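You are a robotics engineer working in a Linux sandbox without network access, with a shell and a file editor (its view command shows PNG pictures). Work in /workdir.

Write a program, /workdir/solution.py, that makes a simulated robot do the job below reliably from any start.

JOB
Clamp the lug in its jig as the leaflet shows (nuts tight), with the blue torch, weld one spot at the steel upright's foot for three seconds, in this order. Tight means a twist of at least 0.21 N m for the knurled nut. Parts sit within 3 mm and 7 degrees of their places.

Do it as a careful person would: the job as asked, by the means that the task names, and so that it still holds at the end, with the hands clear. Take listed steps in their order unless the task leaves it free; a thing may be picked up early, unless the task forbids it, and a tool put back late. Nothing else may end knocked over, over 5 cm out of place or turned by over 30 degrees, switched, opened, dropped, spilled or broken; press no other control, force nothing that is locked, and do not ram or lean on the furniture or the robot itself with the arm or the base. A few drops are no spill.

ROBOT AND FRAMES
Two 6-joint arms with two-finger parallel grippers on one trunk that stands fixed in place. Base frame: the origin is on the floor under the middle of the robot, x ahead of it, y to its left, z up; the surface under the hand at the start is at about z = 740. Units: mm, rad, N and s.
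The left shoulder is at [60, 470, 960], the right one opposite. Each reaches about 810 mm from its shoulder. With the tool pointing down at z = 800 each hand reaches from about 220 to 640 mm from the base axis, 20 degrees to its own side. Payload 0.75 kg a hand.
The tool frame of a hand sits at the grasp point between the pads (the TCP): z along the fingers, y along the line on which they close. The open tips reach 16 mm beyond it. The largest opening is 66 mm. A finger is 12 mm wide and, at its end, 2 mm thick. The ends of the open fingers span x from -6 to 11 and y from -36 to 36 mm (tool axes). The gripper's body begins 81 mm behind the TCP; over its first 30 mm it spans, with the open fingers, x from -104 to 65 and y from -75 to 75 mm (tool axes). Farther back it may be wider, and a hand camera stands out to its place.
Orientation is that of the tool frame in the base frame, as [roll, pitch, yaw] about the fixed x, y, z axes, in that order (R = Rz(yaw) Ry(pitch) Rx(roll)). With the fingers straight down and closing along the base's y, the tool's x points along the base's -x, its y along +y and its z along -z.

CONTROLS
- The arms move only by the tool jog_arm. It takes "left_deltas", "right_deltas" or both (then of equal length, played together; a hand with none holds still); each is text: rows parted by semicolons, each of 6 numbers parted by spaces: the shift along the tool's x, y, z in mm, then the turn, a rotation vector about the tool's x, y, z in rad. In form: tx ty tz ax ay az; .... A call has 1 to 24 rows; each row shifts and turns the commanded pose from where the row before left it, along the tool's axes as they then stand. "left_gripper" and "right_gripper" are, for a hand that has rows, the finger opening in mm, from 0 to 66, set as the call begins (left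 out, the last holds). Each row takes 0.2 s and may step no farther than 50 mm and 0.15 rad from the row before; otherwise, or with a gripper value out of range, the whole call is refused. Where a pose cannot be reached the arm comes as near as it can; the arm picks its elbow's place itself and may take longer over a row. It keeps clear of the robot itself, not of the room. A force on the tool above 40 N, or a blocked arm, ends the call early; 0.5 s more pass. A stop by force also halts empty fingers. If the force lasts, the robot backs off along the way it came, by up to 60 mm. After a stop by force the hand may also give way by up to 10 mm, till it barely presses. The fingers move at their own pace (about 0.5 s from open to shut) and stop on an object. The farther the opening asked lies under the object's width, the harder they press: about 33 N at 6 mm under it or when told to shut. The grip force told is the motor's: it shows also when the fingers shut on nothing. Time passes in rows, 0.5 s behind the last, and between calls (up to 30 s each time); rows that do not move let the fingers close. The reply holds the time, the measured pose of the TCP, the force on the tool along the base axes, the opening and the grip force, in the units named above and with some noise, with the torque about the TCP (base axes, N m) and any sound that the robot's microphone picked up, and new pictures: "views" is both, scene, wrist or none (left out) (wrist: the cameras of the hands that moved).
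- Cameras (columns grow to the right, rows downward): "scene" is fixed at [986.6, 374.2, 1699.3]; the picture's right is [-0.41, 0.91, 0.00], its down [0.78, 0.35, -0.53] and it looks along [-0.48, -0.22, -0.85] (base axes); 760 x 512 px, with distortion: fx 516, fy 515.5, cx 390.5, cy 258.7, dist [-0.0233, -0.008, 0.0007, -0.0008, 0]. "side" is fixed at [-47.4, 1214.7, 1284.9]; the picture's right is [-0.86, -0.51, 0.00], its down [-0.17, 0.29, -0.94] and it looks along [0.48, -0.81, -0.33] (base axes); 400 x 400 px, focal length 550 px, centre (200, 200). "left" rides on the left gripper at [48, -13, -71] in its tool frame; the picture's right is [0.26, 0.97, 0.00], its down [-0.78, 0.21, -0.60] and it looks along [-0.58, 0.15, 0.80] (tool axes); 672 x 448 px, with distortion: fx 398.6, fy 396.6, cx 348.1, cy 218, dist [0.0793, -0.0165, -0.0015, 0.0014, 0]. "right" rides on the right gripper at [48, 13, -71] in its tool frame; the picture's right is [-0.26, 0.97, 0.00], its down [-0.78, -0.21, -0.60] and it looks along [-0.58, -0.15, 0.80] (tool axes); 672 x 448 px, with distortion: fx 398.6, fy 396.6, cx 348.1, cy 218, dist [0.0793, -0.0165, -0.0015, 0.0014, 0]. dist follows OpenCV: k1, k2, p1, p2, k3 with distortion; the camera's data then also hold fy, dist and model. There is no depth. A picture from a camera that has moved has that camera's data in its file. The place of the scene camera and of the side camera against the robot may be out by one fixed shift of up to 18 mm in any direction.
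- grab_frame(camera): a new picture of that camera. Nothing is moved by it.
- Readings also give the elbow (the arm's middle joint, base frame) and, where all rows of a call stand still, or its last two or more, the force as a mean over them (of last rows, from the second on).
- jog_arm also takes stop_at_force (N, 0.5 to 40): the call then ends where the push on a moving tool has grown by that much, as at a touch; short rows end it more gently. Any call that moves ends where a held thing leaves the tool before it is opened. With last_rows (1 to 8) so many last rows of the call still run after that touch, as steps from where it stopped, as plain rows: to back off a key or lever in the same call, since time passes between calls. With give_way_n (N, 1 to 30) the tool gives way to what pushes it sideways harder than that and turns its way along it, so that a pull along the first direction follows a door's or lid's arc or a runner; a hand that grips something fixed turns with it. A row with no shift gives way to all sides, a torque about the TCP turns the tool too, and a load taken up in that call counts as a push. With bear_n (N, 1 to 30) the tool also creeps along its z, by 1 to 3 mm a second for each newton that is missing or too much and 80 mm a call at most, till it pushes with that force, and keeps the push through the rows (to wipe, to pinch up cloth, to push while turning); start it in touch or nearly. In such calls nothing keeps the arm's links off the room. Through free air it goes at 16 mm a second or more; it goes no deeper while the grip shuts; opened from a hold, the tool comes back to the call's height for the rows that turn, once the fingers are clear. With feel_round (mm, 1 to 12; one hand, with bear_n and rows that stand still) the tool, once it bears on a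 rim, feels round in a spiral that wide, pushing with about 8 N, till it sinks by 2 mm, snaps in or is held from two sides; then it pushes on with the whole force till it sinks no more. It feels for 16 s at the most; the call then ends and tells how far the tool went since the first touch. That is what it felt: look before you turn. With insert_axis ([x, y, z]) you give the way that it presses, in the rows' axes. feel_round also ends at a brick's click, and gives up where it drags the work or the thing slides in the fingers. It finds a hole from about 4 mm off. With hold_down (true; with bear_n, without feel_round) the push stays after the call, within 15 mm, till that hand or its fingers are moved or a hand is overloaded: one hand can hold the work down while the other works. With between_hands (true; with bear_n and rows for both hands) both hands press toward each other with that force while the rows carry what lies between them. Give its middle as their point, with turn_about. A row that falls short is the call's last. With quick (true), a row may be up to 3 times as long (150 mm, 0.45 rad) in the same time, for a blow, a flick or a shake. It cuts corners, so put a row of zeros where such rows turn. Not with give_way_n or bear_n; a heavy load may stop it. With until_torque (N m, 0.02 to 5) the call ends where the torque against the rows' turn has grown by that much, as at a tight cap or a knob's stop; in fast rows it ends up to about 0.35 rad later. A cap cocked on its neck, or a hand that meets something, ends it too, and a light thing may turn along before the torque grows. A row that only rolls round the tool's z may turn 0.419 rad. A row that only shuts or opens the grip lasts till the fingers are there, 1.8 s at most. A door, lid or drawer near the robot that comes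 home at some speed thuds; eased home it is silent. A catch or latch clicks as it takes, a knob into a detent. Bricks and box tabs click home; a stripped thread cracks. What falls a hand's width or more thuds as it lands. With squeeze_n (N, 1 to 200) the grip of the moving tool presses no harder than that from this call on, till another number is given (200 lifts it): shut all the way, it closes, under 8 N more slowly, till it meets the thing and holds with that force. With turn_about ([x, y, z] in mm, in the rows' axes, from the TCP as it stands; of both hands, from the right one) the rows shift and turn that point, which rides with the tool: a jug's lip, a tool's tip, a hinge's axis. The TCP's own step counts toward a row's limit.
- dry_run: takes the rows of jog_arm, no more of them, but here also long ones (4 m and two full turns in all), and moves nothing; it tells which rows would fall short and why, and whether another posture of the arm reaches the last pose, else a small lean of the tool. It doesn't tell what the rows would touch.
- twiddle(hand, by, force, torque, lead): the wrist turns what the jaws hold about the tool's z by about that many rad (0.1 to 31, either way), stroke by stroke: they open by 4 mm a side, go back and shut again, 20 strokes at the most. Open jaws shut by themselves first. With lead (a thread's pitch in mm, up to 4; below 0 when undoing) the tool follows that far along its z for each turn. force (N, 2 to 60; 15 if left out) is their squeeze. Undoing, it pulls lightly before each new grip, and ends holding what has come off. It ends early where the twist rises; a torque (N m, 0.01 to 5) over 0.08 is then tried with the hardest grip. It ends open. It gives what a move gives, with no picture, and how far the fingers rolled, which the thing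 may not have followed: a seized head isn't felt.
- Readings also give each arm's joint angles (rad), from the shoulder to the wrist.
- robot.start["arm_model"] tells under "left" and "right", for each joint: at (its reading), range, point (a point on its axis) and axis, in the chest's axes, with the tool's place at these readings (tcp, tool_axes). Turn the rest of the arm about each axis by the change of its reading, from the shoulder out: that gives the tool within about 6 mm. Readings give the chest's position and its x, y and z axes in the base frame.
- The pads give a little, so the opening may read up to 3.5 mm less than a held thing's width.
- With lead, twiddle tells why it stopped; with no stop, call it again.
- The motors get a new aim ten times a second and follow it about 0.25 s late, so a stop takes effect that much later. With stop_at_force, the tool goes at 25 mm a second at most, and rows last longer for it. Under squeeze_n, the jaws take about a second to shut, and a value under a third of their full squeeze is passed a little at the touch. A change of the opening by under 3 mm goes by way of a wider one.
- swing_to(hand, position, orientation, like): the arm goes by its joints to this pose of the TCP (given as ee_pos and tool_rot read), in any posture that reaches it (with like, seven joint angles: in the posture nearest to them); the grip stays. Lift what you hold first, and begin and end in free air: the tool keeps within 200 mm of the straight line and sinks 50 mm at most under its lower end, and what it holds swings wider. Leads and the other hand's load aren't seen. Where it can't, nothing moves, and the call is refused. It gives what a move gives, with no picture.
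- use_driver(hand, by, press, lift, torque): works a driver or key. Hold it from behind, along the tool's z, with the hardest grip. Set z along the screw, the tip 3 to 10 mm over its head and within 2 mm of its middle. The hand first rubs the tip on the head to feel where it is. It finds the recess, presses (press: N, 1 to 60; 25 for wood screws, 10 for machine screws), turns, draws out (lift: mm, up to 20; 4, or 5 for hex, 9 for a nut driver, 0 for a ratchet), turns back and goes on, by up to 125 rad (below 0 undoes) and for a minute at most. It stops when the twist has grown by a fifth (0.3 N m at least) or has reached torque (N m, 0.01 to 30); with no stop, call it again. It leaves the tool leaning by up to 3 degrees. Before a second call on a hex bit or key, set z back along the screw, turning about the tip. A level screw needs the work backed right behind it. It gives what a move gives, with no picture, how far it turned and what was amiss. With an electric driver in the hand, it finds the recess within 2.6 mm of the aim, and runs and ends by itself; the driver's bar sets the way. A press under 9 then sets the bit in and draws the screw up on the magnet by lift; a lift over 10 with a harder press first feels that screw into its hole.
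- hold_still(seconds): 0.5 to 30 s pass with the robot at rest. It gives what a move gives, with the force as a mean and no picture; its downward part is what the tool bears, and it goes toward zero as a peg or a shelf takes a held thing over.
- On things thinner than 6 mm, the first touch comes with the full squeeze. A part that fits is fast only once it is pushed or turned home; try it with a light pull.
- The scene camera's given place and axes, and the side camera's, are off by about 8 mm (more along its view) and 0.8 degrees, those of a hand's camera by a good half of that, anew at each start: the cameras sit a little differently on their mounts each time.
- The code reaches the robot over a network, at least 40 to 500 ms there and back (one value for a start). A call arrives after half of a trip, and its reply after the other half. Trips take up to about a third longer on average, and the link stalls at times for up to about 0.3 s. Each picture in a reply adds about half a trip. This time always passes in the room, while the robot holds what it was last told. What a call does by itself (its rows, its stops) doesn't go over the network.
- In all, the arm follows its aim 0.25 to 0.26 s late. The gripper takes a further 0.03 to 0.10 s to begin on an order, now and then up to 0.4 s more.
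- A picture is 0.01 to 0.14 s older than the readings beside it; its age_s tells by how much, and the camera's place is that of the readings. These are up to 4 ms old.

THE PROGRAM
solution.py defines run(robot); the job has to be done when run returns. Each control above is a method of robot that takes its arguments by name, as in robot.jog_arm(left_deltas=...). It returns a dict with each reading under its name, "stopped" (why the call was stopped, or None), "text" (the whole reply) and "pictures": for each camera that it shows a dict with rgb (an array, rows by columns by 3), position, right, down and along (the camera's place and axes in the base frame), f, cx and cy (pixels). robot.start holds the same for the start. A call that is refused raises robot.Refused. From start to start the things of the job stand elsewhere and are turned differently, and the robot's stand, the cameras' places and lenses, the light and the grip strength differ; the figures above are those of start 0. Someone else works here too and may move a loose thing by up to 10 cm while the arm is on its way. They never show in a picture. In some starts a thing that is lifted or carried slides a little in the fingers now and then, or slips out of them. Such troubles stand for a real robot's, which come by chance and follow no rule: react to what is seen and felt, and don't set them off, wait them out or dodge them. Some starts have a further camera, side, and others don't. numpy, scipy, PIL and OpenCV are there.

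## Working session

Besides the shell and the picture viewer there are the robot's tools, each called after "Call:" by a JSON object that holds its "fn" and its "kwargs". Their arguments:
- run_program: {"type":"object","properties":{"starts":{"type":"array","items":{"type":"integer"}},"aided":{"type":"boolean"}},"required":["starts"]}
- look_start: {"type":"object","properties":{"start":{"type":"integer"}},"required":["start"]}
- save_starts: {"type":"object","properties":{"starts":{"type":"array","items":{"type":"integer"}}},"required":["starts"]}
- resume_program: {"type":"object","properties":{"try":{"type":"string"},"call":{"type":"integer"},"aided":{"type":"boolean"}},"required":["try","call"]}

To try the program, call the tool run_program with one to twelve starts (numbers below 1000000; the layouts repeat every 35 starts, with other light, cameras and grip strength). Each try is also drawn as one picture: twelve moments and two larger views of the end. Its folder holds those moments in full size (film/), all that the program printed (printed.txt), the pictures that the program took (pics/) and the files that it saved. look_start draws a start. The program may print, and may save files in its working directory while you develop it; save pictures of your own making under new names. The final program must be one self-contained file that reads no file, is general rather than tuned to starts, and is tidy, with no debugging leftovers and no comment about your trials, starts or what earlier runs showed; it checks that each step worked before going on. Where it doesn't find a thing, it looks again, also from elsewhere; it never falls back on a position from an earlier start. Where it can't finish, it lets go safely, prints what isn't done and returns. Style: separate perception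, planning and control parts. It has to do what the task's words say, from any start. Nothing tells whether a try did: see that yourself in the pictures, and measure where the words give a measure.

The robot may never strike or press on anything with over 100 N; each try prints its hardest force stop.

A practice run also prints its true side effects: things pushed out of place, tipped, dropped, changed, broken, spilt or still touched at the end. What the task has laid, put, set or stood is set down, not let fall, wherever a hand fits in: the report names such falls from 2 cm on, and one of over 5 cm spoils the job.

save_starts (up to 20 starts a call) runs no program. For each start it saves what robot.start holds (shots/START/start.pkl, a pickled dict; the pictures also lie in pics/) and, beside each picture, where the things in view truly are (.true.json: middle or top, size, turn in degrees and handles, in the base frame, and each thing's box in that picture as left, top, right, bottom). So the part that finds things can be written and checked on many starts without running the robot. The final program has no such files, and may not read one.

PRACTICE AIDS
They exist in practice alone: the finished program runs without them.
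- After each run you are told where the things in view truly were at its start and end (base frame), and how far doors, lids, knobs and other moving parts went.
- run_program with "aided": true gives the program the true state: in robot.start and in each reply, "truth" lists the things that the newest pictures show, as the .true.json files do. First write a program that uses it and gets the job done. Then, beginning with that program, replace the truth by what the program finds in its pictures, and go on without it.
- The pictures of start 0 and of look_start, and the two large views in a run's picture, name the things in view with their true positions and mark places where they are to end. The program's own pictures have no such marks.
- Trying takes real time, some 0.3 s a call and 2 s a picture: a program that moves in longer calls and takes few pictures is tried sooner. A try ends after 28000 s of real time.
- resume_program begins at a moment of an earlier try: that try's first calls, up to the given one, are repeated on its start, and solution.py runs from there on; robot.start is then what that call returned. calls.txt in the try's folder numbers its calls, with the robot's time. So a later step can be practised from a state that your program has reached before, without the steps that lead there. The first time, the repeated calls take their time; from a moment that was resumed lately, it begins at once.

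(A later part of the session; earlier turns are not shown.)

```bash
cd /workdir; cat src/e_model.py src/f_bench.py
```

```text
# ======================================================================================
# Perception: where an arm truly is
# ======================================================================================

class Chain:
    """An arm's kinematics, for one posture or an array of them.

    The joints are: the waist's bearing, the upper arm's lean from the vertical, the elbow's bend,
    the forearm's roll, the wrist's bend and the tool's roll.
    """

    LOW = np.array([-2.0, -0.6, 0.30, -1.9, 0.22, -3.0])
    HIGH = np.array([2.0, 1.405, 2.6, 1.9, 2.15, 3.0])
    OUTERMOST = np.array([(0, 75, -81), (0, -75, -81), (65, 0, -81), (-104, 0, -110), (0, 0, -200)], float)
    TRUNK_X = 192.0  # the robot keeps these points of its hands ahead of this

    def __init__(self, model, chest):
        points = np.array([model["point"][k] for k in (1, 3, 5)] + [model["tcp"]])
        self.shoulder = points[0] + np.round(chest)
        self.links = np.linalg.norm(np.diff(points, axis=0), axis=1)

    def forward(self, q):
        forearm = turns(2, q[..., 0]) @ turns(1, q[..., 1] + q[..., 2])
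        parts = (turns(2, q[..., 0]) @ turns(1, q[..., 1]), forearm,
                 forearm @ turns(2, q[..., 3]) @ turns(1, q[..., 4]) @ turns(2, q[..., 5]))
        T = np.zeros(q.shape[:-1] + (4, 4))
        T[..., :3, :3], T[..., 3, 3] = parts[2], 1
        T[..., :3, 3] = self.shoulder + sum(R[..., 2] * length for R, length in zip(parts, self.links))
        return T

    def joints(self, T):
        """The posture for a tool pose; for one out of reach the elbow comes out nearly straight."""
        upper, fore, hand = self.links
        x, y, z = np.moveaxis(T[..., :3, 3] - T[..., :3, 2] * hand - self.shoulder, -1, 0)
        waist = np.arctan2(y, x)
        elbow = np.arccos(np.clip((x * x + y * y + z * z - upper ** 2 - fore ** 2) / (2 * upper * fore), -1, 0.99))
        lean = np.arctan2(np.hypot(x, y), z) - np.arctan2(fore * np.sin(elbow), upper + fore * np.cos(elbow))
        M = np.swapaxes(turns(2, waist) @ turns(1, lean + elbow), -1, -2) @ T[..., :3, :3]
        return np.stack([waist, lean, elbow, np.arctan2(M[..., 1, 2], M[..., 0, 2]),
                         np.arccos(M[..., 2, 2].clip(-1, 1)), np.arctan2(M[..., 2, 1], -M[..., 2, 0])], -1)

    def elbow(self, q):
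        return self.shoulder + (turns(2, q[..., 0]) @ turns(1, q[..., 1]))[..., 2] * self.links[0]

    def margin(self, q):
        """How far (rad) a posture is from the nearest limit; the hand's room before the trunk counts as one."""
        x, _, z = np.moveaxis(apply_each(self.forward(q), self.OUTERMOST), -1, 0)
        room = (x - self.TRUNK_X + (z - 850).clip(0, 20)).min(-1)
        return np.minimum(np.minimum(q - self.LOW, self.HIGH - q).min(-1), room / 100)


def mismatch(A, B):
    """The shift and the turn, along the base's axes, that lead from poses A to poses B."""
    spin = Rotation.from_matrix(B[..., :3, :3] @ np.swapaxes(A[..., :3, :3], -1, -2)).as_rotvec()
    return np.concatenate([B[..., :3, 3] - A[..., :3, 3], spin], -1)


def nudged(T, step):
    return pose(T[:3, 3] + step[:3], Rotation.from_rotvec(step[3:]).as_matrix() @ T[:3, :3])


class Calibration:
    """Learns from sightings of the jig where the tool is at given readings.

    Its terms are the joints' offsets, the sag of shoulder and elbow, a shift and a turn of the base, and a shift
    of the tool. What they leave unexplained is spread smoothly over nearby postures.
    """

    PRIOR = np.r_[np.radians([1.5, 1.0, 1.2, 3.0, 1.8, 2.2, 0.3, 0.3]), 11, 11, 0.7, 2, 0.5, 0.5, 0.7]
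    REST = spread(0.7, 0.2)
    SMOOTH = np.array([0.6, 0.4, 0.6, 0.8, 0.7, 1.5])
    MEMORY = 60

    def __init__(self, chain):
        self.chain, self.terms, self.sightings = chain, np.zeros(len(self.PRIOR)), []
        self.origin = np.array([450.0, 0.0, 740.0])  # the world's origin in the base frame, until the jig is found

    def _base(self, terms):
        return rz(terms[11]) @ pose(terms[8:11] - self.origin)

    def _offsets(self, q, terms):
        sag = np.zeros_like(q)
        sag[..., 1], sag[..., 2] = terms[6] * np.sin(q[..., 1]), terms[7] * np.sin(q[..., 1] + q[..., 2])
        return terms[:6] + sag

    def _model(self, q, terms):
        return self._base(terms) @ self.chain.forward(q + self._offsets(q, terms)) @ pose(terms[12:])

    def _slopes(self, q):
        now = self._model(q, self.terms)
        return np.stack([mismatch(now, self._model(q, self.terms + d)).ravel() * 100
                         for d in np.diag(self.PRIOR) / 100], -1)

    def _kinship(self, a, b):
        near = np.exp(-0.5 * (((a[:, None] - b[None]) / self.SMOOTH) ** 2).sum(-1))
        return np.kron(near, np.diag(self.REST ** 2))

    def add(self, q, tool, covariance):
        self.sightings.append((q, tool, 4 * covariance + np.diag(spread(0.15, 0.04) ** 2)))
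        if len(self.sightings) > self.MEMORY:
            distances = [np.abs((s[0] - q) / self.SMOOTH).sum() for s in self.sightings[:-1]]
            del self.sightings[int(np.argmin(distances))]
        self.postures, tools, noises = map(np.array, zip(*self.sightings))
        rest = self._kinship(self.postures, self.postures) + block_diag(*noises)
        for _ in range(2):
            self.slopes = self._slopes(self.postures)
            self.factor = cho_factor(self.slopes @ self.slopes.T + rest)
            misses = mismatch(self._model(self.postures, self.terms), tools).ravel()
            self.pull = cho_solve(self.factor, misses + self.slopes @ (self.terms / self.PRIOR))
            self.terms = self.PRIOR * (self.slopes.T @ self.pull)

    def _rest(self, q):
        return self._kinship(q[None], self.postures) @ self.pull if self.sightings else np.zeros(6)

    def tool(self, q):
        return nudged(self._model(q, self.terms), self._rest(q))

    def limbs(self, q):
        """The tool's poses and the elbow's places for an array of postures."""
        return self._model(q, self.terms), apply(self._base(self.terms), self.chain.elbow(q + self.terms[:6]))

    def doubt(self, q):
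        """How far (mm, degrees) the tool may be from where it is thought to be."""
        slopes = self._slopes(q)
        covariance = slopes @ slopes.T + np.diag(self.REST ** 2)
        if self.sightings:
            link = slopes @ self.slopes.T + self._kinship(q[None], self.postures)
            covariance -= link @ cho_solve(self.factor, link.T)
        doubts = np.sqrt(np.diag(covariance))
        return doubts[:3].max(), np.degrees(doubts[3:].max())

    def rough_joints(self, tools):
        """The readings for tool poses, within a millimetre or two, and their margins."""
        true = self.chain.joints(inv(self._base(self.terms)) @ tools @ pose(-self.terms[12:]))
        q = true - self._offsets(true - self.terms[:6], self.terms)
        return q, np.minimum(self.chain.margin(q), true[..., 2] - Chain.LOW[2])

    def joints(self, tool):
        return self.rough_joints(nudged(tool, -self._rest(self.rough_joints(tool)[0])))[0]

    def margin(self, *tools):
        return np.min([self.rough_joints(tool)[1] for tool in tools], 0)


# ======================================================================================
# Perception: the things on the table
# ======================================================================================

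PAD = np.array([3.0, 0.0, 14.0])  # where the fingertips pinch, in the tool frame
WORK_AREA = np.array([[-280.0, -630.0], [290.0, 620.0]])
TALLEST = 125.0  # no thing in the work area reaches this high
SEEN, SURE = 0.45, 0.58  # the share of its edges that a thing has to show where it is expected, and elsewhere


class Thing(Body):
    """A thing whose frame rides on a second one: the fingertips, or a level frame that a set of things shares."""

    def __init__(self, kind, base, local=np.eye(4)):
        super().__init__(kind.shape, Frame(local, None, base))
        self.kind = kind

    @property
    def place(self):
        return self.frame.world

    @property
    def middle(self):
        return apply(self.place, self.shape.middle)

    def rest_at(self, place):
        base = pose(apply(place, self.shape.middle))
        self.frame = Frame(inv(base) @ place, None, Frame(base))


def new_set(kind):
    base = Frame(np.eye(4))
    return [Thing(member, base, local) for member, local in SETS[kind]]


def scatter(points, attitudes, blur, count):
    """Random poses: near one of the points, in one of the attitudes, and turned any way about the vertical."""
    places = CHANCE.choice(points, count) + CHANCE.normal(0, 1, (count, 3)) * blur
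    return pose(places) @ rz(CHANCE.uniform(0, 360, count)) @ CHANCE.choice(np.array(attitudes), count)


def shown(fit, body=None, view=None, points=15, least=SEEN):
    share, count = fit.support(body, view)
    return share > least and count > points


def evidence(fit):
    share, count = fit.support()
    return (share - 0.4) * count ** 0.5


class Bench:
    """What is known of the jig and of the things around it."""

    def __init__(self):
        self.jig = Thing(JIG, Frame(np.eye(4)))
        self.things = [self.jig]
        self.fixed = [self.jig]
        self.surveyed = False

    def loose(self, kind):
        return [t for t in self.things if t.kind is kind and t not in self.fixed]

    def besides(self, *things):
        return [t for t in self.things if t not in things]

    def set_of(self, thing):
        return [t for t in self.things if t.frame.parent is thing.frame.parent]

    def skyline(self, points, held):
        """How high the things near each point may reach."""
        heights = np.full(points.shape[:-1], 0.0 if self.surveyed else TALLEST)
        for thing in self.besides(held):
            near = np.linalg.norm(points[..., :2] - thing.place[:2, 3], axis=-1) < 1.3 * thing.shape.size + 30
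            heights[near] = heights[near].clip(apply(thing.place, thing.shape.corners)[:, 2].max())
        return heights

    def _with_hiders(self, things):
        return things + [Body(t.shape, t.frame, 0) for t in self.besides(*things)
                         if any(apart(t.place, other.place)[0] < t.shape.size + 110 for other in things)]

    def find_jig(self, view):
        """Where the tool that took a view is in the jig's frame, if the view shows the jig."""
        ahead = pose(view.at_height([view.centre * [1, 0.6]], 0)[0])
        place = hunt([view], JIG.shape, ahead @ from_step(step_grid([170, 170, 0, 0, 0, 18], [10, 10, 1, 1, 1, 4.5])))[0]
        view.frame = Frame(inv(place) @ view.frame.world, spread([40, 40, 15], 5))
        search([view], [self.jig], view.frame, step_grid([6, 6, 18, 0, 0, 3], [2, 2, 3, 1, 1, 1]), 6)
        fit = Fit([view], [self.jig], (16, 12, 8, 6, 4, 3))
        show(fit, "find_jig"); note("find_jig", "%.2f %d" % fit.support())  #DBG
        return view.frame.world if shown(fit, points=120, least=SURE) else None

    def _clues(self, view, kind, height):
        """Places on the table worth a closer look: patches of a kind's colour or, for bare steel, edges."""
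        mask = view.tinted(kind.tint) if kind.tint else view.edge_maps(2).max(0) > 0.35
        mask = (mask & (view.sight == View.FAR)).astype(np.uint8)
        for known in self.things:
            corners = apply(known.place, known.shape.corners + 3 * unit(known.shape.corners - known.shape.middle))
            if known.kind is kind and view.depths(corners).min() > 20:
                cv2.fillConvexPoly(mask, cv2.convexHull(view.project(corners).astype(np.int32)), 0)
        if not mask.any():
            return np.zeros((0, 3))
        if kind.tint:
            _, _, stats, centres = cv2.connectedComponentsWithStats(mask)
            points = view.at_height(centres[1:], height)
            extents = np.sqrt(stats[1:, cv2.CC_STAT_AREA]) * view.depths(points) / view.focal[0] / kind.shape.radius
            points = points[(extents > 0.3) & (extents < 2.5)]
        else:
            points = view.at_height(np.argwhere(mask)[:, ::-1], height)
        near = np.linalg.norm(points - view.camera[:3, 3], axis=1) < 340 + 3 * kind.shape.radius
        return points[near & np.all(points[:, :2] == points[:, :2].clip(*WORK_AREA), 1)] * [1, 1, 0]

    def _choose(self, views, members, places, level):
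        """Put a set of things where its first one, at one of the places, fits the views best. Gives that fit."""
        first, base, options = members[0], members[0].frame.parent, []
        rivals = [t for t in self.besides(first) if t.kind is first.kind]
        for place in [*places, None]:
            place = max(options, key=lambda option: option[0])[1] if place is None else place
            if len(members) == 1:
                first.rest_at(place)
                base = first.frame.parent
            base.local = base.expected = place @ inv(first.frame.local)
            base.sigma = spread([20, 20, 3], [0.5, 0.5, 20]) if level else spread(20, 20)
            for view in views[:-1]:
                view.frame = Frame(view.frame.expected, spread(1.5, 0.3))
            fit = Fit(views, self._with_hiders(members), (8, 5, 3))
            options.append((evidence(fit) - 100 * any(np.linalg.norm(t.middle - first.middle) < 12 for t in rivals), place))
            base.sigma, base.expected = None, base.local
        show(fit, first.kind.name); note("choose", first.kind.name, six(first.place), ["%.2f %d" % fit.support(None, v) for v in views], np.array([o[0] for o in options[:-1]]).round(1), versus(first))  #DBG
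        return fit

    def spot(self, view, members, fallen):
        """Look for a set of things, or for one that may lie any way up. Tells whether it was found."""
        kind = members[0].kind
        attitudes = [kind.shape.resting(rest) for rest in kind.rests] if fallen else [SETS[kind][0][1]]
        clues = self._clues(view, kind, apply(attitudes[0], kind.shape.middle)[2] + 5)
        if not len(clues):
            return False
        blur = [0.3 * kind.shape.radius] * 2 + [6 * fallen]
        guesses = scatter(clues + [0, 0, 6 * fallen], attitudes, blur, 8000 if kind.tint else 50000)
        fit = self._choose([view], members, hunt([view], kind.shape, guesses, not fallen), not fallen)
        return shown(fit, members[0]) and shown(fit, least=SURE)

    def examine(self, views, thing):
        """Measure, from several sides, how a thing lies that may be in any attitude. Tells whether it is there."""
        shape = thing.shape
        attitudes = from_step(CHANCE.normal(0, 0.2, (200, 6)))[:, None] @ np.array(thing.kind.rests)
        guesses = scatter([thing.middle], attitudes.reshape(-1, 4, 4) @ pose(-shape.middle), [4, 4, 7], 15000)
        fit = self._choose(views, [thing], [thing.place, *hunt(views, shape, guesses, False)], False)
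        return shown(fit, least=SURE) and all(shown(fit, view=view, points=0) for view in views[-2:])

    def refit_hold(self, views, arm):
        """Find a thing that has slid or turned far in the fingers."""
        steps = step_grid([16, 0, 16, 0, 100, 0], [2, 1, 2, 1, 5, 1])
        guesses = views[arm].frame.world @ pose(PAD) @ from_step(steps) @ pose(-PAD) @ arm.hold
        views = {other: view for other, view in views.items() if other is not arm} | {arm: views[arm]}
        places = hunt(views.values(), arm.held.shape, guesses, False)
        if shown(self._choose(list(views.values()), [arm.held], [arm.held.place, *places], False)):
            arm.hold = inv(views[arm].frame.world) @ arm.held.place

    def locate(self, view, thing, span, least=SEEN):
        """Measure a resting thing anew, as the arm that took the view finds it. Tells whether it is there."""
        members, base = self.set_of(thing), thing.frame.parent
        bodies, before = self._with_hiders(members), (thing.frame, base.local, thing.frame.local)
        is_round = thing.kind is NUT and abs(thing.place[2, 2]) > 0.95
        twist = 0 if is_round else span * 35 / max(t.shape.radius for t in members)
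        base.sigma = spread([20, 20, 2.5], [0.5, 0.5, 0.05 + 3 * twist])
        steps = step_grid([span, span, 3, 0, 0, twist], [span / 8, span / 8, 3, 1, 1, twist / 4 + 0.01])
        search([view], bodies, base, steps, 5)
        if len(members) > 1 and thing.kind is not BOARD:
            thing.frame.sigma = spread([2, 1, 0.3], 0.7)
        fit = Fit([view], bodies, (8, 6, 4, 3))
        base.sigma = thing.frame.sigma = None
        show(fit, thing.kind.name); note("locate", thing.kind.name, six(thing.place), "moved", deg(mismatch(before[1] @ before[2], thing.place)), "%.2f %d" % fit.support(thing), "%.2f %d" % fit.support(), versus(thing))  #DBG
        if thing.kind in (CLAMP, PLATE) and len(members) == 1:  # only their holes tell their ends apart
            fit = self._choose([view], members, [thing.place, thing.place @ rz(180)], True)
        if shown(fit, thing) and shown(fit, least=least):
            return True
        thing.frame, base.local, thing.frame.local = before
        return False

    def watch(self, views, anchors, unsure=None, learn=True):
        """Place the arms' cameras by things at rest, and with them what the hands hold and one thing that may have moved.

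        `views` maps arms to their views. With `learn`, sightings of the jig go into the arms' calibration.
        """
        held = [arm.held for arm in views if arm.held]
        for arm, view in views.items():
            if arm.held:
                arm.held.frame = Frame(pose(-PAD) @ arm.hold, None, Frame(pose(PAD), None, view.frame))
        bodies = self._with_hiders(anchors + held + [unsure] * (unsure is not None))
        for arm, view in views.items():
            mm, degrees = arm.calibration.doubt(arm.q)
            view.frame.sigma = spread(1.5 * mm + 0.7, 1.5 * degrees + 0.15)
            if mm > 2.5 or degrees > 0.7:
                spans = np.repeat([min(12, 3 * mm), min(10, 3 * degrees)], 3)
                search([view], bodies, view.frame, step_grid(spans, np.maximum(spans / [1, 1, 1, 6, 6, 3], 1)), 12, anchors)
            search([view], bodies, view.frame, step_grid([3, 3, 4, 1.5, 1.5, 2], [1.5, 1.5, 2, 0.75, 0.75, 1]), 4, anchors)
        slips = [(thing.frame.parent, spread([3, 0.4, 3], [1, 8, 1]), step_grid([6, 0, 6, 0, 14, 0], [1, 1, 1, 1, 2, 1]))
                 for thing in held]
        if unsure:
            slips.append((unsure.frame, spread([2, 2, 6], [2, 2, 0.1 if unsure.kind is NUT else 4]),
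                          step_grid([3, 3, 10, 0, 0, 0], [1] * 6)))
        for frame, sigma, steps in slips:
            frame.sigma = sigma
            search(views.values(), bodies, frame, steps, 4, held + [unsure] * (unsure is not None))
        fit = Fit(list(views.values()), bodies, (8, 6, 4, 3))
        for arm, view in views.items():
            tool = view.frame.world
            if learn and shown(fit, self.jig, view, 60) and shown(fit, None, view):
                axes = np.kron(np.eye(2), tool[:3, :3])
                arm.calibration.add(arm.q, tool, axes @ view.frame.covariance @ axes.T)
            if arm.held:
                arm.hold = inv(tool) @ arm.held.place
            note("watch", arm.hand, "moved", deg(mismatch(view.frame.expected, tool)), ["%.2f %d" % fit.support(t, view) for t in [anchors[0], None] + held + [unsure] * (unsure is not None)], "F", arm.force)  #DBG
        for t in held + [unsure] * (unsure is not None): note("   ", t.kind.name, six(t.place), "slip", six(inv(t.frame.parent.expected) @ t.frame.parent.local), versus(t))  #DBG
        show(fit, "watch")  #DBG
        for frame in [view.frame for view in views.values()] + [slip[0] for slip in slips]:
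            frame.sigma = None
        return fit
```

```bash
cd /workdir; cat src/g_plan.py src/h_arm.py
```

```text
# ======================================================================================
# Planning: hand poses and the room around them
# ======================================================================================

OPEN = 66.0
STANDOFF = 10.0  # from the nozzle to the corner
LEANS = (0, 10, 20, 30, 38, 46, 54)
SKEWS = np.array([-40, -30, -20, -10, 10, 20, 30, 40, 90])


class Trouble(Exception):
    """A step that did not work, or that can't be done."""


class Lost(Trouble):
    """A thing isn't where it was thought to be."""

    def __init__(self, thing):
        super().__init__(f"the {thing.kind.name} is not where it was expected")
        self.thing = thing


def hand_at(point, heading, lean, flipped, tilt=0.0):
    """The tool pose that pinches at a point, its fingers leaning from straight down toward a heading.

    A flipped hand has its camera on top. `tilt` raises the finger on the heading's left.
    """
    return pose(point) @ rz(heading) @ rx(tilt) @ ry(180 - lean) @ rz(180 * flipped) @ pose(-PAD)


def backed(tools, mm):
    return tools @ shift(z=-mm)


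def opening_for(kind):
    return min(OPEN, kind.width + 14)


def grasps_of(kind):
    return np.array([hand_at(*choice) for choice in itertools.product(kind.pinches, kind.headings, LEANS, (0, 1))])


def hand_points(gap):
    """Points on the outside of a hand, in the tool frame."""
    finger = [np.linspace(FINGER[a], FINGER[b], 5) for a, b in FINGER_LINES[1:2] + FINGER_LINES[3:5]]
    finger += [[(25, 8, -49), (25, 28, -49), (-30, 8, -63), (-30, 30, -63)]]
    half = np.vstack([np.vstack(finger) + [0, gap / 2, 0], HAND_BODY, [(x, 42 + gap / 2, -81) for x in (22, -35)]])
    return np.vstack([half, half * [1, -1, 1]])


def room_at(points, things):
    """How far points are from the nearest of the things, up to 50 mm."""
    room = np.full(points.shape[:-1], 50.0)
    for thing in things:
        near = np.linalg.norm(points - thing.place[:3, 3], axis=-1) < thing.shape.size + 50
        for prism in thing.shape.prisms if near.any() else ():
            room[near] = np.minimum(room[near], prism.distance(apply(inv(thing.place @ prism.place), points[near])))
    return room


def clearance(tools, gap, things):
    """For each tool pose, the room between the hand and the table, the things or the work area's bounds.

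    Parts of the hand far from the fingertips count as nearer than they are.
    """
    local = hand_points(gap)
    points = apply_each(tools, local)
    x, y, z = np.moveaxis(points, -1, 0)
    tips = apply_each(tools, PAD[None])
    far_bound = np.maximum(140, tips[..., 0] + 60 - 0.5 * tips[..., 2].clip(50)) + 0.3 * z
    near_bound = WORK_AREA[0, 0] - (z - 120).clip(0, 100)
    room = np.min([z, room_at(points, things), y - WORK_AREA[0, 1], far_bound - x, x - near_bound], 0)
    return (room - 0.06 * np.linalg.norm((local - PAD)[:, ::2], axis=1)).min(-1)


def arm_balls(arm, postures, gap):
    """Balls (x, y, z, radius) that hold the hand and the forearm, for each posture."""
    finger = np.array([(3, 2, 10, 8), (2, 6, -10, 14), (0, 13, -35, 22), (0, 20, -62, 30)]) + [0, gap / 2, 0, 0]
    half = np.vstack([finger, (-5, 45, -100, 35)])
    local = np.vstack([half, half * [1, -1, 1, 1], (52, 0, -82, 30), (-82, 0, -112, 42)]
                      + [(0, 0, z, 45) for z in (-110, -155, -200)])
    tools, elbows = arm.calibration.limbs(postures)
    hand = apply_each(tools, local[:, :3])
    forearm = hand[..., -1:, :] + (elbows[..., None, :] - hand[..., -1:, :]) * np.linspace(0.2, 1, 5)[:, None]
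    centres = np.concatenate([hand, forearm], -2)
    return np.concatenate([centres, np.r_[local[:, 3], [42] * 5][:, None] + 0 * centres[..., :1]], -1)


def room_between(a, b):
    """The room between two sets of balls."""
    a, b = a[..., :, None, :], b[..., None, :, :]
    return (np.linalg.norm(a[..., :3] - b[..., :3], axis=-1) - a[..., 3] - b[..., 3]).min((-1, -2))


def within_reach(arm, tool):
    """The posture for a tool pose, drawn in toward the shoulder where the elbow would be nearly straight."""
    tools, elbow = arm.calibration.limbs(arm.calibration.rough_joints(tool)[0])
    inward = unit((elbow - backed(tools, arm.chain.links[2])[:3, 3]) * [1, 1, 0])
    postures = arm.calibration.rough_joints(np.array([pose(inward * mm) @ tool for mm in range(0, 200, 5)]))[0]
    return postures[np.argmax(postures[:, 2] > 0.42)].clip(Chain.LOW, Chain.HIGH)


def rest_posture(arm):
    """Drawn back before its own shoulder, out of the other arm's way."""
    return np.array([0.0, -0.12, 2.0, 0.0, 1.26, np.clip(arm.wanted[5], -2.6, 2.6)])


def eye_poses(arm, target, elevations, distances, things=(), floor=TALLEST):
    """Tool poses from which an arm's camera sees a point: the poses, their postures and the joints' margins."""
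    tools = []
    for azimuth, elevation, distance, flipped in itertools.product(range(0, 360, 15), elevations, distances, (0, 1)):
        tool = hand_at((0, 0, 0), azimuth + 180, 90 - elevation + (22 if flipped else -22), flipped)
        tool[:3, 3] = target + apply(rz(azimuth) @ ry(-elevation), (distance, 0, 0)) - tool[:3, :3] @ arm.mount[:3, 3]
        tools.append(tool)
    postures, margins = arm.calibration.rough_joints(tools := np.array(tools))
    good = (margins > 0.12) & (apply_each(tools, hand_points(OPEN))[..., 2].min(1) > floor)
    good[good] = clearance(tools[good], OPEN, things) > 20
    return tools[good], postures[good], margins[good]


# ======================================================================================
# Planning: the steps of the job
# ======================================================================================

@dataclass
class Move:
    """One arm takes a thing with a grasp (the tool's pose on it) and sets it down at a goal."""
    score: float
    arm: object = None
    thing: Thing = None
    grasp: np.ndarray = None
    goal: np.ndarray = None
    final: bool = True
    square: bool = True  # otherwise the thing is taken by its ends or askew, and may turn in the fingers


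def best(moves):
    return max(moves, key=lambda move: move.score, default=Move(-np.inf))


class Planner:
    def __init__(self, bench, arms):
        self.bench, self.arms = bench, arms

    def route(self, arm, end):
        """The postures on an arm's way to another: up, over the things, and down."""
        ends = arm.calibration.limbs(np.array([arm.wanted, end]))[0]
        local = hand_points(OPEN)
        if arm.held:
            local = np.vstack([local, apply(arm.hold, arm.held.shape.corners)])
        lowest = apply_each(ends, local)[..., 2].min(1)
        for height in range(70, 260, 20):
            stops = [within_reach(arm, shift(z=height - low) @ tool) if low < height else q
                     for low, tool, q in zip(lowest, ends, (arm.wanted, end))]
            points = apply_each(arm.calibration.limbs(np.linspace(*stops, 20))[0], local)
            if np.all(points[..., 2] > self.bench.skyline(points, arm.held) + 30):
                break
        return stops + [end]

    def overlook(self, arm, target, distance):
        """A posture from which the arm looks down on a point as steeply as it can, if there is one."""
        tools, postures, margins = eye_poses(arm, target, (88, 75, 62, 50), (distance,))
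        steepness = (apply_each(tools, arm.mount[None, :3, 3])[:, 0, 2] - target[2]) / distance
        scores = steepness + 0.3 * margins.clip(0, 0.3) - 0.04 * np.abs(postures - arm.q).sum(1)
        return postures[scores.argmax()] if len(scores) else None

    def lesson(self, arm):
        """The posture from which a sighting of the jig would teach the arm's calibration most."""
        sure = bool(arm.calibration.sightings)
        _, postures, margins = eye_poses(arm, (0, 0, JIG_TOP), (80, 68, 56, 45), (230, 260) if sure else (300,))
        postures = postures[margins > min(0.25, np.median(margins))]
        doubts = np.array([arm.calibration.doubt(q) for q in postures]) @ [1, 3] * sure
        return postures[np.argmax(np.log(doubts + 1) - 0.12 * np.abs(postures - arm.q).sum(1))]

    def viewpoint(self, helper, worker, tools, gap, target, side):
        """A posture from which the helper sees `target`, a thing, while the worker takes the poses `tools`.

        It should look along `side`, as the worker's own camera can't.
        """
        things = self.bench.besides(worker.held) + [target]
        points = apply(target.place, target.shape.edges[::1 + len(target.shape.edges) // 60, :3] * [1, 1, 0.6])
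        middle = CORNER if target.kind is TORCH else target.place[:3, 3]
        eyes, postures, margins = eye_poses(helper, middle, (25, 38, 52), (190, 240, 300), things, 0)
        busy = arm_balls(worker, worker.calibration.rough_joints(np.array(tools))[0], gap).reshape(-1, 4)
        cameras = apply_each(eyes, helper.mount[None, :3, 3])[:, 0]
        distances = np.linalg.norm(cameras - middle, axis=1)
        scores = (0.5 + np.abs(unit(cameras - middle) @ side)) * (190 / distances) * (0.7 + margins.clip(0, 0.3))
        options = []
        for k in np.argsort(-scores):
            if len(options) < 25 and room_between(arm_balls(helper, postures[k], OPEN), busy) > 25:
                stops = [helper.wanted] + self.route(helper, postures[k])
                way = np.vstack([np.linspace(a, b, 6) for a, b in itertools.pairwise(stops)])
                if room_between(arm_balls(helper, way, OPEN), busy).min() > 20:
                    free = hand_blocks(cameras[k], points - cameras[k], tools[0], gap, HAND_HULLS) > 1
                    for thing in self.bench.besides(worker.held):
                        free &= ~thing.hides(cameras[k], points)
                    options.append((scores[k] * free.mean() ** 2, k))
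        return postures[max(options)[1]] if options else None

    @staticmethod
    def _ease(arm, kind, places, grasps, seat):
        """For each place and grasp, how well the arm gets there and sees what it does."""
        tools = places[:, None] @ grasps
        needed = [tools, backed(tools, 35), shift(z=kind.entry + 25) @ tools]
        if seat and kind is NUT:
            needed.append((places @ rz(-40))[:, None] @ grasps)
        margin = arm.calibration.margin(*needed)
        level_gaze = 1 + tools[..., 2, :3] @ arm.mount[:3, 2]
        off_centre = np.abs(apply_each(grasps, PAD[None])[:, 0, 0])
        return np.where(margin > 0, np.sqrt(margin.clip(0, 0.3) / 0.3) - 0.25 * level_gaze - off_centre / 150, -np.inf)

    def _direct(self, arm, thing, start, goals, seat):
        kind, grasps, others = thing.kind, grasps_of(thing.kind), self.bench.besides(thing)
        scores = np.minimum(self._ease(arm, kind, start[None], grasps, False), self._ease(arm, kind, goals, grasps, seat))
        order = np.argsort(-scores, axis=None)[:min(600, np.isfinite(scores).sum())]
        if not len(order):
            return Move(-np.inf)
        goal, grasp = np.unravel_index(order, scores.shape)
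        tools = np.array([start @ grasps[grasp], goals[goal] @ grasps[grasp]])
        room = clearance(np.concatenate([tools, backed(tools, 25)]), opening_for(kind), others).min(0)
        scores = np.where(room > 0.3, scores[goal, grasp] - 0.15 * (2.5 - room).clip(0), -np.inf)
        k = scores.argmax()
        return Move(scores[k], arm, thing, grasps[grasp[k]], goals[goal[k]], seat)

    def _free_spots(self, thing):
        """Poses in which a thing could stand on the table beside the jig."""
        kind, corners = thing.kind, thing.shape.edges[:, :3]
        spots = np.array([shift(x, y, kind.foot) @ rz(yaw) for x in range(-130, 91, 44) for y in range(-230, 331, 20)
                          for yaw in ([0] if kind is NUT else range(0, 360, 20))])
        shares = np.array(list(itertools.product(np.linspace(0, 1, 5), np.linspace(0, 1, 3), [0.3])))
        footprint = corners.min(0) + shares * np.ptp(corners, axis=0)
        return spots[room_at(apply_each(spots, footprint + [0, 0, 8]), self.bench.besides(thing)).min(1) > 25]

    def _by_table(self, thing, seats):
        """Moves to a spot on the table from where the thing can be taken to its seat."""
        kind, spots, grasps = thing.kind, self._free_spots(thing), grasps_of(thing.kind)
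        there = {arm: self._ease(arm, kind, spots, grasps, False) for arm in self.arms}
        for first, second in itertools.product(self.arms, repeat=2):
            bring = np.minimum(there[first], self._ease(first, kind, thing.place[None], grasps, False)).max(1)
            take = np.minimum(there[second], self._ease(second, kind, seats, grasps, True).max(0)).max(1)
            roomy = np.minimum(there[first].max(1), there[second].max(1))
            scores = bring + take + 0.2 * roomy - 0.0003 * np.linalg.norm(spots[:, :2, 3], axis=1)
            for k in np.argsort(-scores)[:min(4, np.isfinite(scores).sum())]:
                move = self._direct(first, thing, thing.place, spots[k:k + 1], False)
                move.score = min(move.score, self._direct(second, thing, spots[k], seats, True).score)
                yield move

    def _tug(self, arm, thing):
        """A move that brings a thing nearer which no hand can take squarely."""
        kind, spots = thing.kind, self._free_spots(thing)
        grasps = np.array([hand_at((0, 0, 8), heading + skew, lean, flipped)
                           for skew, heading, lean, flipped in itertools.product(SKEWS, kind.headings, LEANS, (0, 1))])
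        scores = self._ease(arm, kind, thing.place[None], grasps, False)[0]
        scores[clearance(thing.place @ grasps, OPEN, self.bench.besides(thing)) < 0.3] = -np.inf
        scores -= np.repeat(np.abs(SKEWS).clip(0, 35) / 70, len(grasps) // len(SKEWS))
        grasp = grasps[scores.argmax()]
        there = np.min([self._ease(arm, kind, spots, rz(skew) @ grasp[None], False)[:, 0] for skew in (-30, 0, 30)], 0)
        there += self._ease(arm, kind, spots, grasps_of(kind), False).max(1)
        there -= np.linalg.norm(spots[:, :3, 3] - thing.place[:3, 3], axis=1) / 500
        return Move(min(scores.max(), there.max()), arm, thing, grasp, spots[there.argmax()], False, False)

    def next_move(self, things, seat, detour_cost):
        """How to bring one of the things to the seat, or else to a spot from where that is easier."""
        seats = np.array([seat @ rz(twin) for twin in things[0].kind.twins])
        move = best(self._direct(arm, thing, thing.place, seats, True) for thing in things for arm in self.arms)
        if move.score < 1 - detour_cost:
            detour = best(option for thing in things for option in self._by_table(thing, seats))
            if detour.score - detour_cost > move.score:
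                move = detour
        if move.score == -np.inf and things[0].kind is CLAMP:
            move = best(self._tug(arm, thing) for thing in things for arm in self.arms)
        if move.score == -np.inf:
            raise Trouble(f"no hand can bring the {things[0].kind.name} to its seat")
        return move

    def strokes(self, nut):
        """The arm, and the hand's poses on the nut, for the longest clockwise stroke."""
        options, headings = [], np.arange(360, -360, -6)
        for arm, lean, flipped in itertools.product(self.arms, LEANS, (0, 1)):
            grasps = np.array([hand_at(NUT.pinches[0], heading, lean, flipped) for heading in headings])
            tools = shift(*nut.place[:2, 3], PLATE_TOP + 12) @ grasps
            postures, margins = arm.calibration.rough_joints(tools)
            good = (margins > 0.07) & (np.abs(postures - np.roll(postures, 1, 0)).max(1) < 0.4)
            good &= clearance(tools, opening_for(NUT), self.bench.besides(nut)) > 2
            for run in np.split(np.arange(len(headings)), np.flatnonzero(~good)):
                spare = max(0, len(run) - 26) // 2
                options.append((min(len(run) - 2, 24) * (1 - lean / 110), arm, grasps[run[1 + spare:len(run) - spare]]))
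        score, arm, grasps = max(options, key=lambda option: option[0])
        if score < 1:
            raise Trouble("no hand can turn the nut")
        return arm, grasps

    def weld(self, torch):
        """The move that aims the torch at the corner, and the other hand's pose on the torch's trigger."""
        holds = np.array([hand_at(TORCH.pinches[0], 0, lean, flipped) for lean in (0, 15, 30) for flipped in (0, 1)])
        squeezes = np.array([hand_at((4, 0, 1), heading, 90, flipped, 90)
                             for heading in (-115, -100, -85, -70) for flipped in (0, 1)])
        others, options = self.bench.besides(torch), []
        for yaw, pitch, roll in itertools.product(range(30, 151, 10), (0, 10, 20), range(-50, 51, 10)):
            place = pose(CORNER) @ rz(yaw) @ ry(pitch) @ rx(roll) @ pose(-apply(NOZZLE, (0, 0, STANDOFF)))
            aim = (place @ NOZZLE)[:3, 2]
            askew = 0.4 * abs(aim[0]) + 0.01 * abs(bearing(aim[1:]) + 45)
            for holder, other in itertools.permutations(self.arms) if askew < 0.3 else ():
                reach = np.minimum(holder.calibration.margin(place @ holds, torch.place @ holds)[:, None],
                                   other.calibration.margin(place @ squeezes, backed(place @ squeezes, 70)))
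                if reach.max() > 0:
                    balls = [arm_balls(arm, arm.calibration.rough_joints(place @ grasps)[0], gap)
                             for arm, grasps, gap in ((holder, holds, TORCH.width), (other, squeezes, OPEN))]
                    room = np.minimum(room_between(balls[0][:, None], balls[1][None]) / 14,
                                      clearance(place @ squeezes, OPEN, others) / 25)
                    scores = np.minimum(reach / 0.25, room).clip(None, 1)
                    scores = np.where(scores > 0.2, scores - askew - 0.1 * squeezes[:, 0, 0], -np.inf)
                    i, j = np.unravel_index(scores.argmax(), scores.shape)
                    options.append((Move(scores[i, j], holder, torch, holds[i], place, False), squeezes[j]))
        if best(move for move, _ in options).score == -np.inf:
            raise Trouble("the hands can't work the torch at the corner")
        return max(options, key=lambda option: option[0].score)


def sweep_from(point):
    """Points that cover the work area, those on the side of `point` first."""
    side = 1 if point[1] > 0 else -1
    half = [(-20, 190), (-20, 430), (-130, 480), (-130, 300), (-130, 130), (120, 130), (120, 300), (120, 480)]
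    return [(x, y * side) for x, y in half] + [(0, 0)] + [(x, -y * side) for x, y in half]


# ======================================================================================
# Control: one arm
# ======================================================================================

ROW = 0.2  # seconds


class Arm:
    """Moves an arm through true tool poses. It leads each joint by what weight and friction hold it back."""

    PLAY = np.array([3.5, 3, 2, 1.5, 1, 2]) / 1000
    MOST_PLAY = np.array([6, 15, 15, 1.5, 1, 2]) / 1000

    def __init__(self, robot, hand):
        self.robot, self.hand = robot, hand
        self.chain = Chain(robot.start["arm_model"][hand], robot.start["chest position"])
        self.calibration = Calibration(self.chain)
        self.held, self.hold, self.held_gap = None, None, 0.0  # the thing in the fingers, and its pose in the tool frame
        self._note(robot.start)
        self.mount = true_mount(robot.start["pictures"][hand], hand, self.gap)[0]
        self.heading, self.trim, self.play = np.zeros(6), np.zeros(6), self.PLAY.copy()
        self._anchor()

    @property
    def tool(self):
        return self.calibration.tool(self.q)

    def _note(self, reply):
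        position, angles, self.gap, self.force, self.moment = (
            np.array(reply[f"{self.hand}_{name}"]) for name in ("ee_pos", "tool_rot", "finger_gap", "force", "moment"))
        self.q = self.chain.joints(pose(position, Rotation.from_euler("xyz", angles).as_matrix()))
        self.time, self.heard, self.readings = reply["time"], reply.get("heard", ""), reply[f"{self.hand}_joint angles"]
        if self.held:
            self.held.rest_at(self.tool @ self.hold)

    def _anchor(self):
        """Rows go on from the last commanded pose. A swing to where the arm stands makes that pose known."""
        self.command, self.wanted, self.heading, self.adrift = self.q.copy(), self.q.copy(), np.zeros(6), True
        command = self.q + self._lag(self.q)
        tool = self.chain.forward(command)
        with contextlib.suppress(self.robot.Refused):
            self._note(self.robot.swing_to(hand=self.hand, position=tool[:3, 3].tolist(), like=self.readings,
                                           orientation=Rotation.from_matrix(tool[:3, :3]).as_euler("xyz").tolist()))
            self.command, self.adrift = command, False
        if self.adrift: note("ADRIFT")  #DBG

    def view(self):
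        picture = self.robot.grab_frame(camera=self.hand)["pictures"][self.hand]
        self.q = self.chain.joints(camera_pose(picture) @ inv(told_mount(self.hand)))
        view = View(picture, Frame(self.tool), self.mount)
        mask_hand(view, self.tool, self.gap, FINGER_HULLS)
        return view

    def _jog(self, commands, opening=None, **options):
        """Send postures as rows; tells why the arm stopped short of the last, if it did."""
        path = [self.command]
        for command in commands:
            distance, angle = apart(*self.chain.forward(np.array([path[-1], command])))
            path += list(np.linspace(path[-1], command, 2 + int(max(distance / 44, angle / 7.5)))[1:])
        poses = self.chain.forward(np.array(path))
        rows = [" ".join(f"{v:.6f}" for v in to_step(inv(a) @ b)) for a, b in itertools.pairwise(poses)]
        if opening is not None:
            options[f"{self.hand}_gripper"] = float(np.clip(opening, 0, OPEN))
        stopped, self.command = None, path[-1]
        while rows and not stopped:
            reply = self.robot.jog_arm(**{f"{self.hand}_deltas": ";".join(rows[:24])}, **options)
            self._note(reply)
            stopped, rows = reply["stopped"] or "short" in reply["text"] and "fell short", rows[24:]
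            if self.heard: note("HEARD", self.heard)  #DBG
        if stopped:
            note("STOP", self.hand, reply["stopped"], [l for l in reply["text"].split("\n") if "short" in l])  #DBG
            self._anchor()
        if self.held and (self.gap < 0.4 * self.held_gap or "left the tool" in (stopped or "")):
            thing, self.held = self.held, None
            raise Lost(thing)
        return stopped

    def _lag(self, q):
        outward = np.array([np.cos(q[0]), np.sin(q[0]), 0])
        elbow = 0.017 * np.sin(q[1] + q[2]) + 0.004 * self.chain.forward(q)[:3, 2] @ outward
        sag = np.array([0, 0.013 * np.sin(q[1]) + 0.5 * elbow, elbow, 0, 0, 0])
        return self.trim - sag + self.heading * (self.play + 0.5 * np.abs(sag))

    def _learn(self, start, turned_at):
        """After a long move the miss tells of the joints' sag, after a short one also of their play."""
        miss = self.wanted - self.q
        miss *= 0.7 * (((self.q - turned_at) * self.heading > 0.002) | (miss * self.heading > 0))
        if np.abs(self.wanted - start).max() > 0.1:
            self.trim, self.play = self.trim + miss, 0.8 * self.play + 0.2 * self.PLAY
        else:
            play = (self.play + self.heading * miss / 2).clip(0, self.MOST_PLAY)
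            self.trim, self.play = self.trim + miss - self.heading * (play - self.play), play

    def follow(self, postures, free=True, start=None, **options):
        """Pass through postures. A move through free air also teaches how far the joints trail."""
        start = self.q if start is None else start
        commands, turned_at, furthest = [], start.copy(), start.copy()
        for q in postures:
            back = (np.abs(q - furthest) > 0.0012) & (np.sign(q - furthest) != self.heading)
            turned_at[back], self.heading[back] = furthest[back], np.sign(q - furthest)[back]
            furthest = np.where((q - furthest) * self.heading > 0, q, furthest)
            commands.append(q + self._lag(q))
        self.wanted = postures[-1]
        stopped = self._jog(commands + commands[-1:], **options)
        if REC: REC.log[-1]["ctl"] = dict(hand=self.hand, free=free, held=self.held and self.held.kind.name, **{k: getattr(self, k).copy() for k in "q wanted command heading trim play".split()}, start=start)  #DBG
        if free:
            if stopped or apart(*self.chain.forward(np.array([self.q, self.wanted])))[0] > 25 + 25 * self.adrift:
                raise Trouble(f"the {self.hand} arm was held up")
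            if self.adrift:
                self._anchor()
            else:
                self._learn(start, turned_at)
        return stopped

    def swing(self, *stops, **options):
        """Go through postures by the joints."""
        postures = []
        for start, end in itertools.pairwise([self.wanted, *stops]):
            poses = self.chain.forward(np.linspace(start, end, 9))
            way = np.sum([apart(a, b) for a, b in itertools.pairwise(poses)], 0)
            count = int(0.99 + max(*way / [36, 6.5], *np.abs(end - start) / 0.2))
            postures += list(np.linspace(start, end, count + 1)[1:])
        last_but_one = postures[-2] if len(postures) > 1 else self.wanted
        self.follow(postures[:-1] + [0.7 * stops[-1] + 0.3 * last_but_one, stops[-1]], **options)

    def glide(self, *tools, pace=12.0, **options):
        """Go along straight lines through tool poses, `pace` mm a row."""
        postures, last = [], self.tool
        for tool in tools:
            if self.calibration.margin(tool) < -0.12:
                raise Trouble(f"a pose is out of the {self.hand} arm's reach")
            distance, angle = apart(last, tool)
            count = 1 + int(max(distance / pace, angle / 5))
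            postures += [self.calibration.joints(nudged(last, mismatch(last, tool) * k / count))
                         for k in range(1, count + 1)]
            last = tool
        return self.follow(postures, **options)

    def steer(self, sideways, down=0.0):
        """A fine move on from the last one: the wrist, which has the least play, does the sideways part."""
        tool = self.calibration.tool(self.wanted)
        wrist = backed(tool, self.chain.links[2])[:3, 3]
        lever = apply(tool, PAD)[2] - wrist[2]
        swung = pose(wrist) @ from_step([0, 0, 0, -sideways[1] / lever, sideways[0] / lever, 0]) @ pose(-wrist) @ tool
        down = max(0.0, down + (swung - tool)[2, 3])
        postures = [self.calibration.joints(shift(z=-mm) @ swung) for mm in np.linspace(0, down, 2 + int(down / 1.3))]
        self.follow(postures, free=False, start=self.wanted)

    def settle(self, tool, within=0.6, tries=3):
        for _ in range(tries):
            if apart(self.tool, tool)[0] < within:
                break
            self.glide(tool, pace=1)

    def grip(self, opening, rows=2, **options):
        self._jog([self.command] * rows, opening, **options)
```

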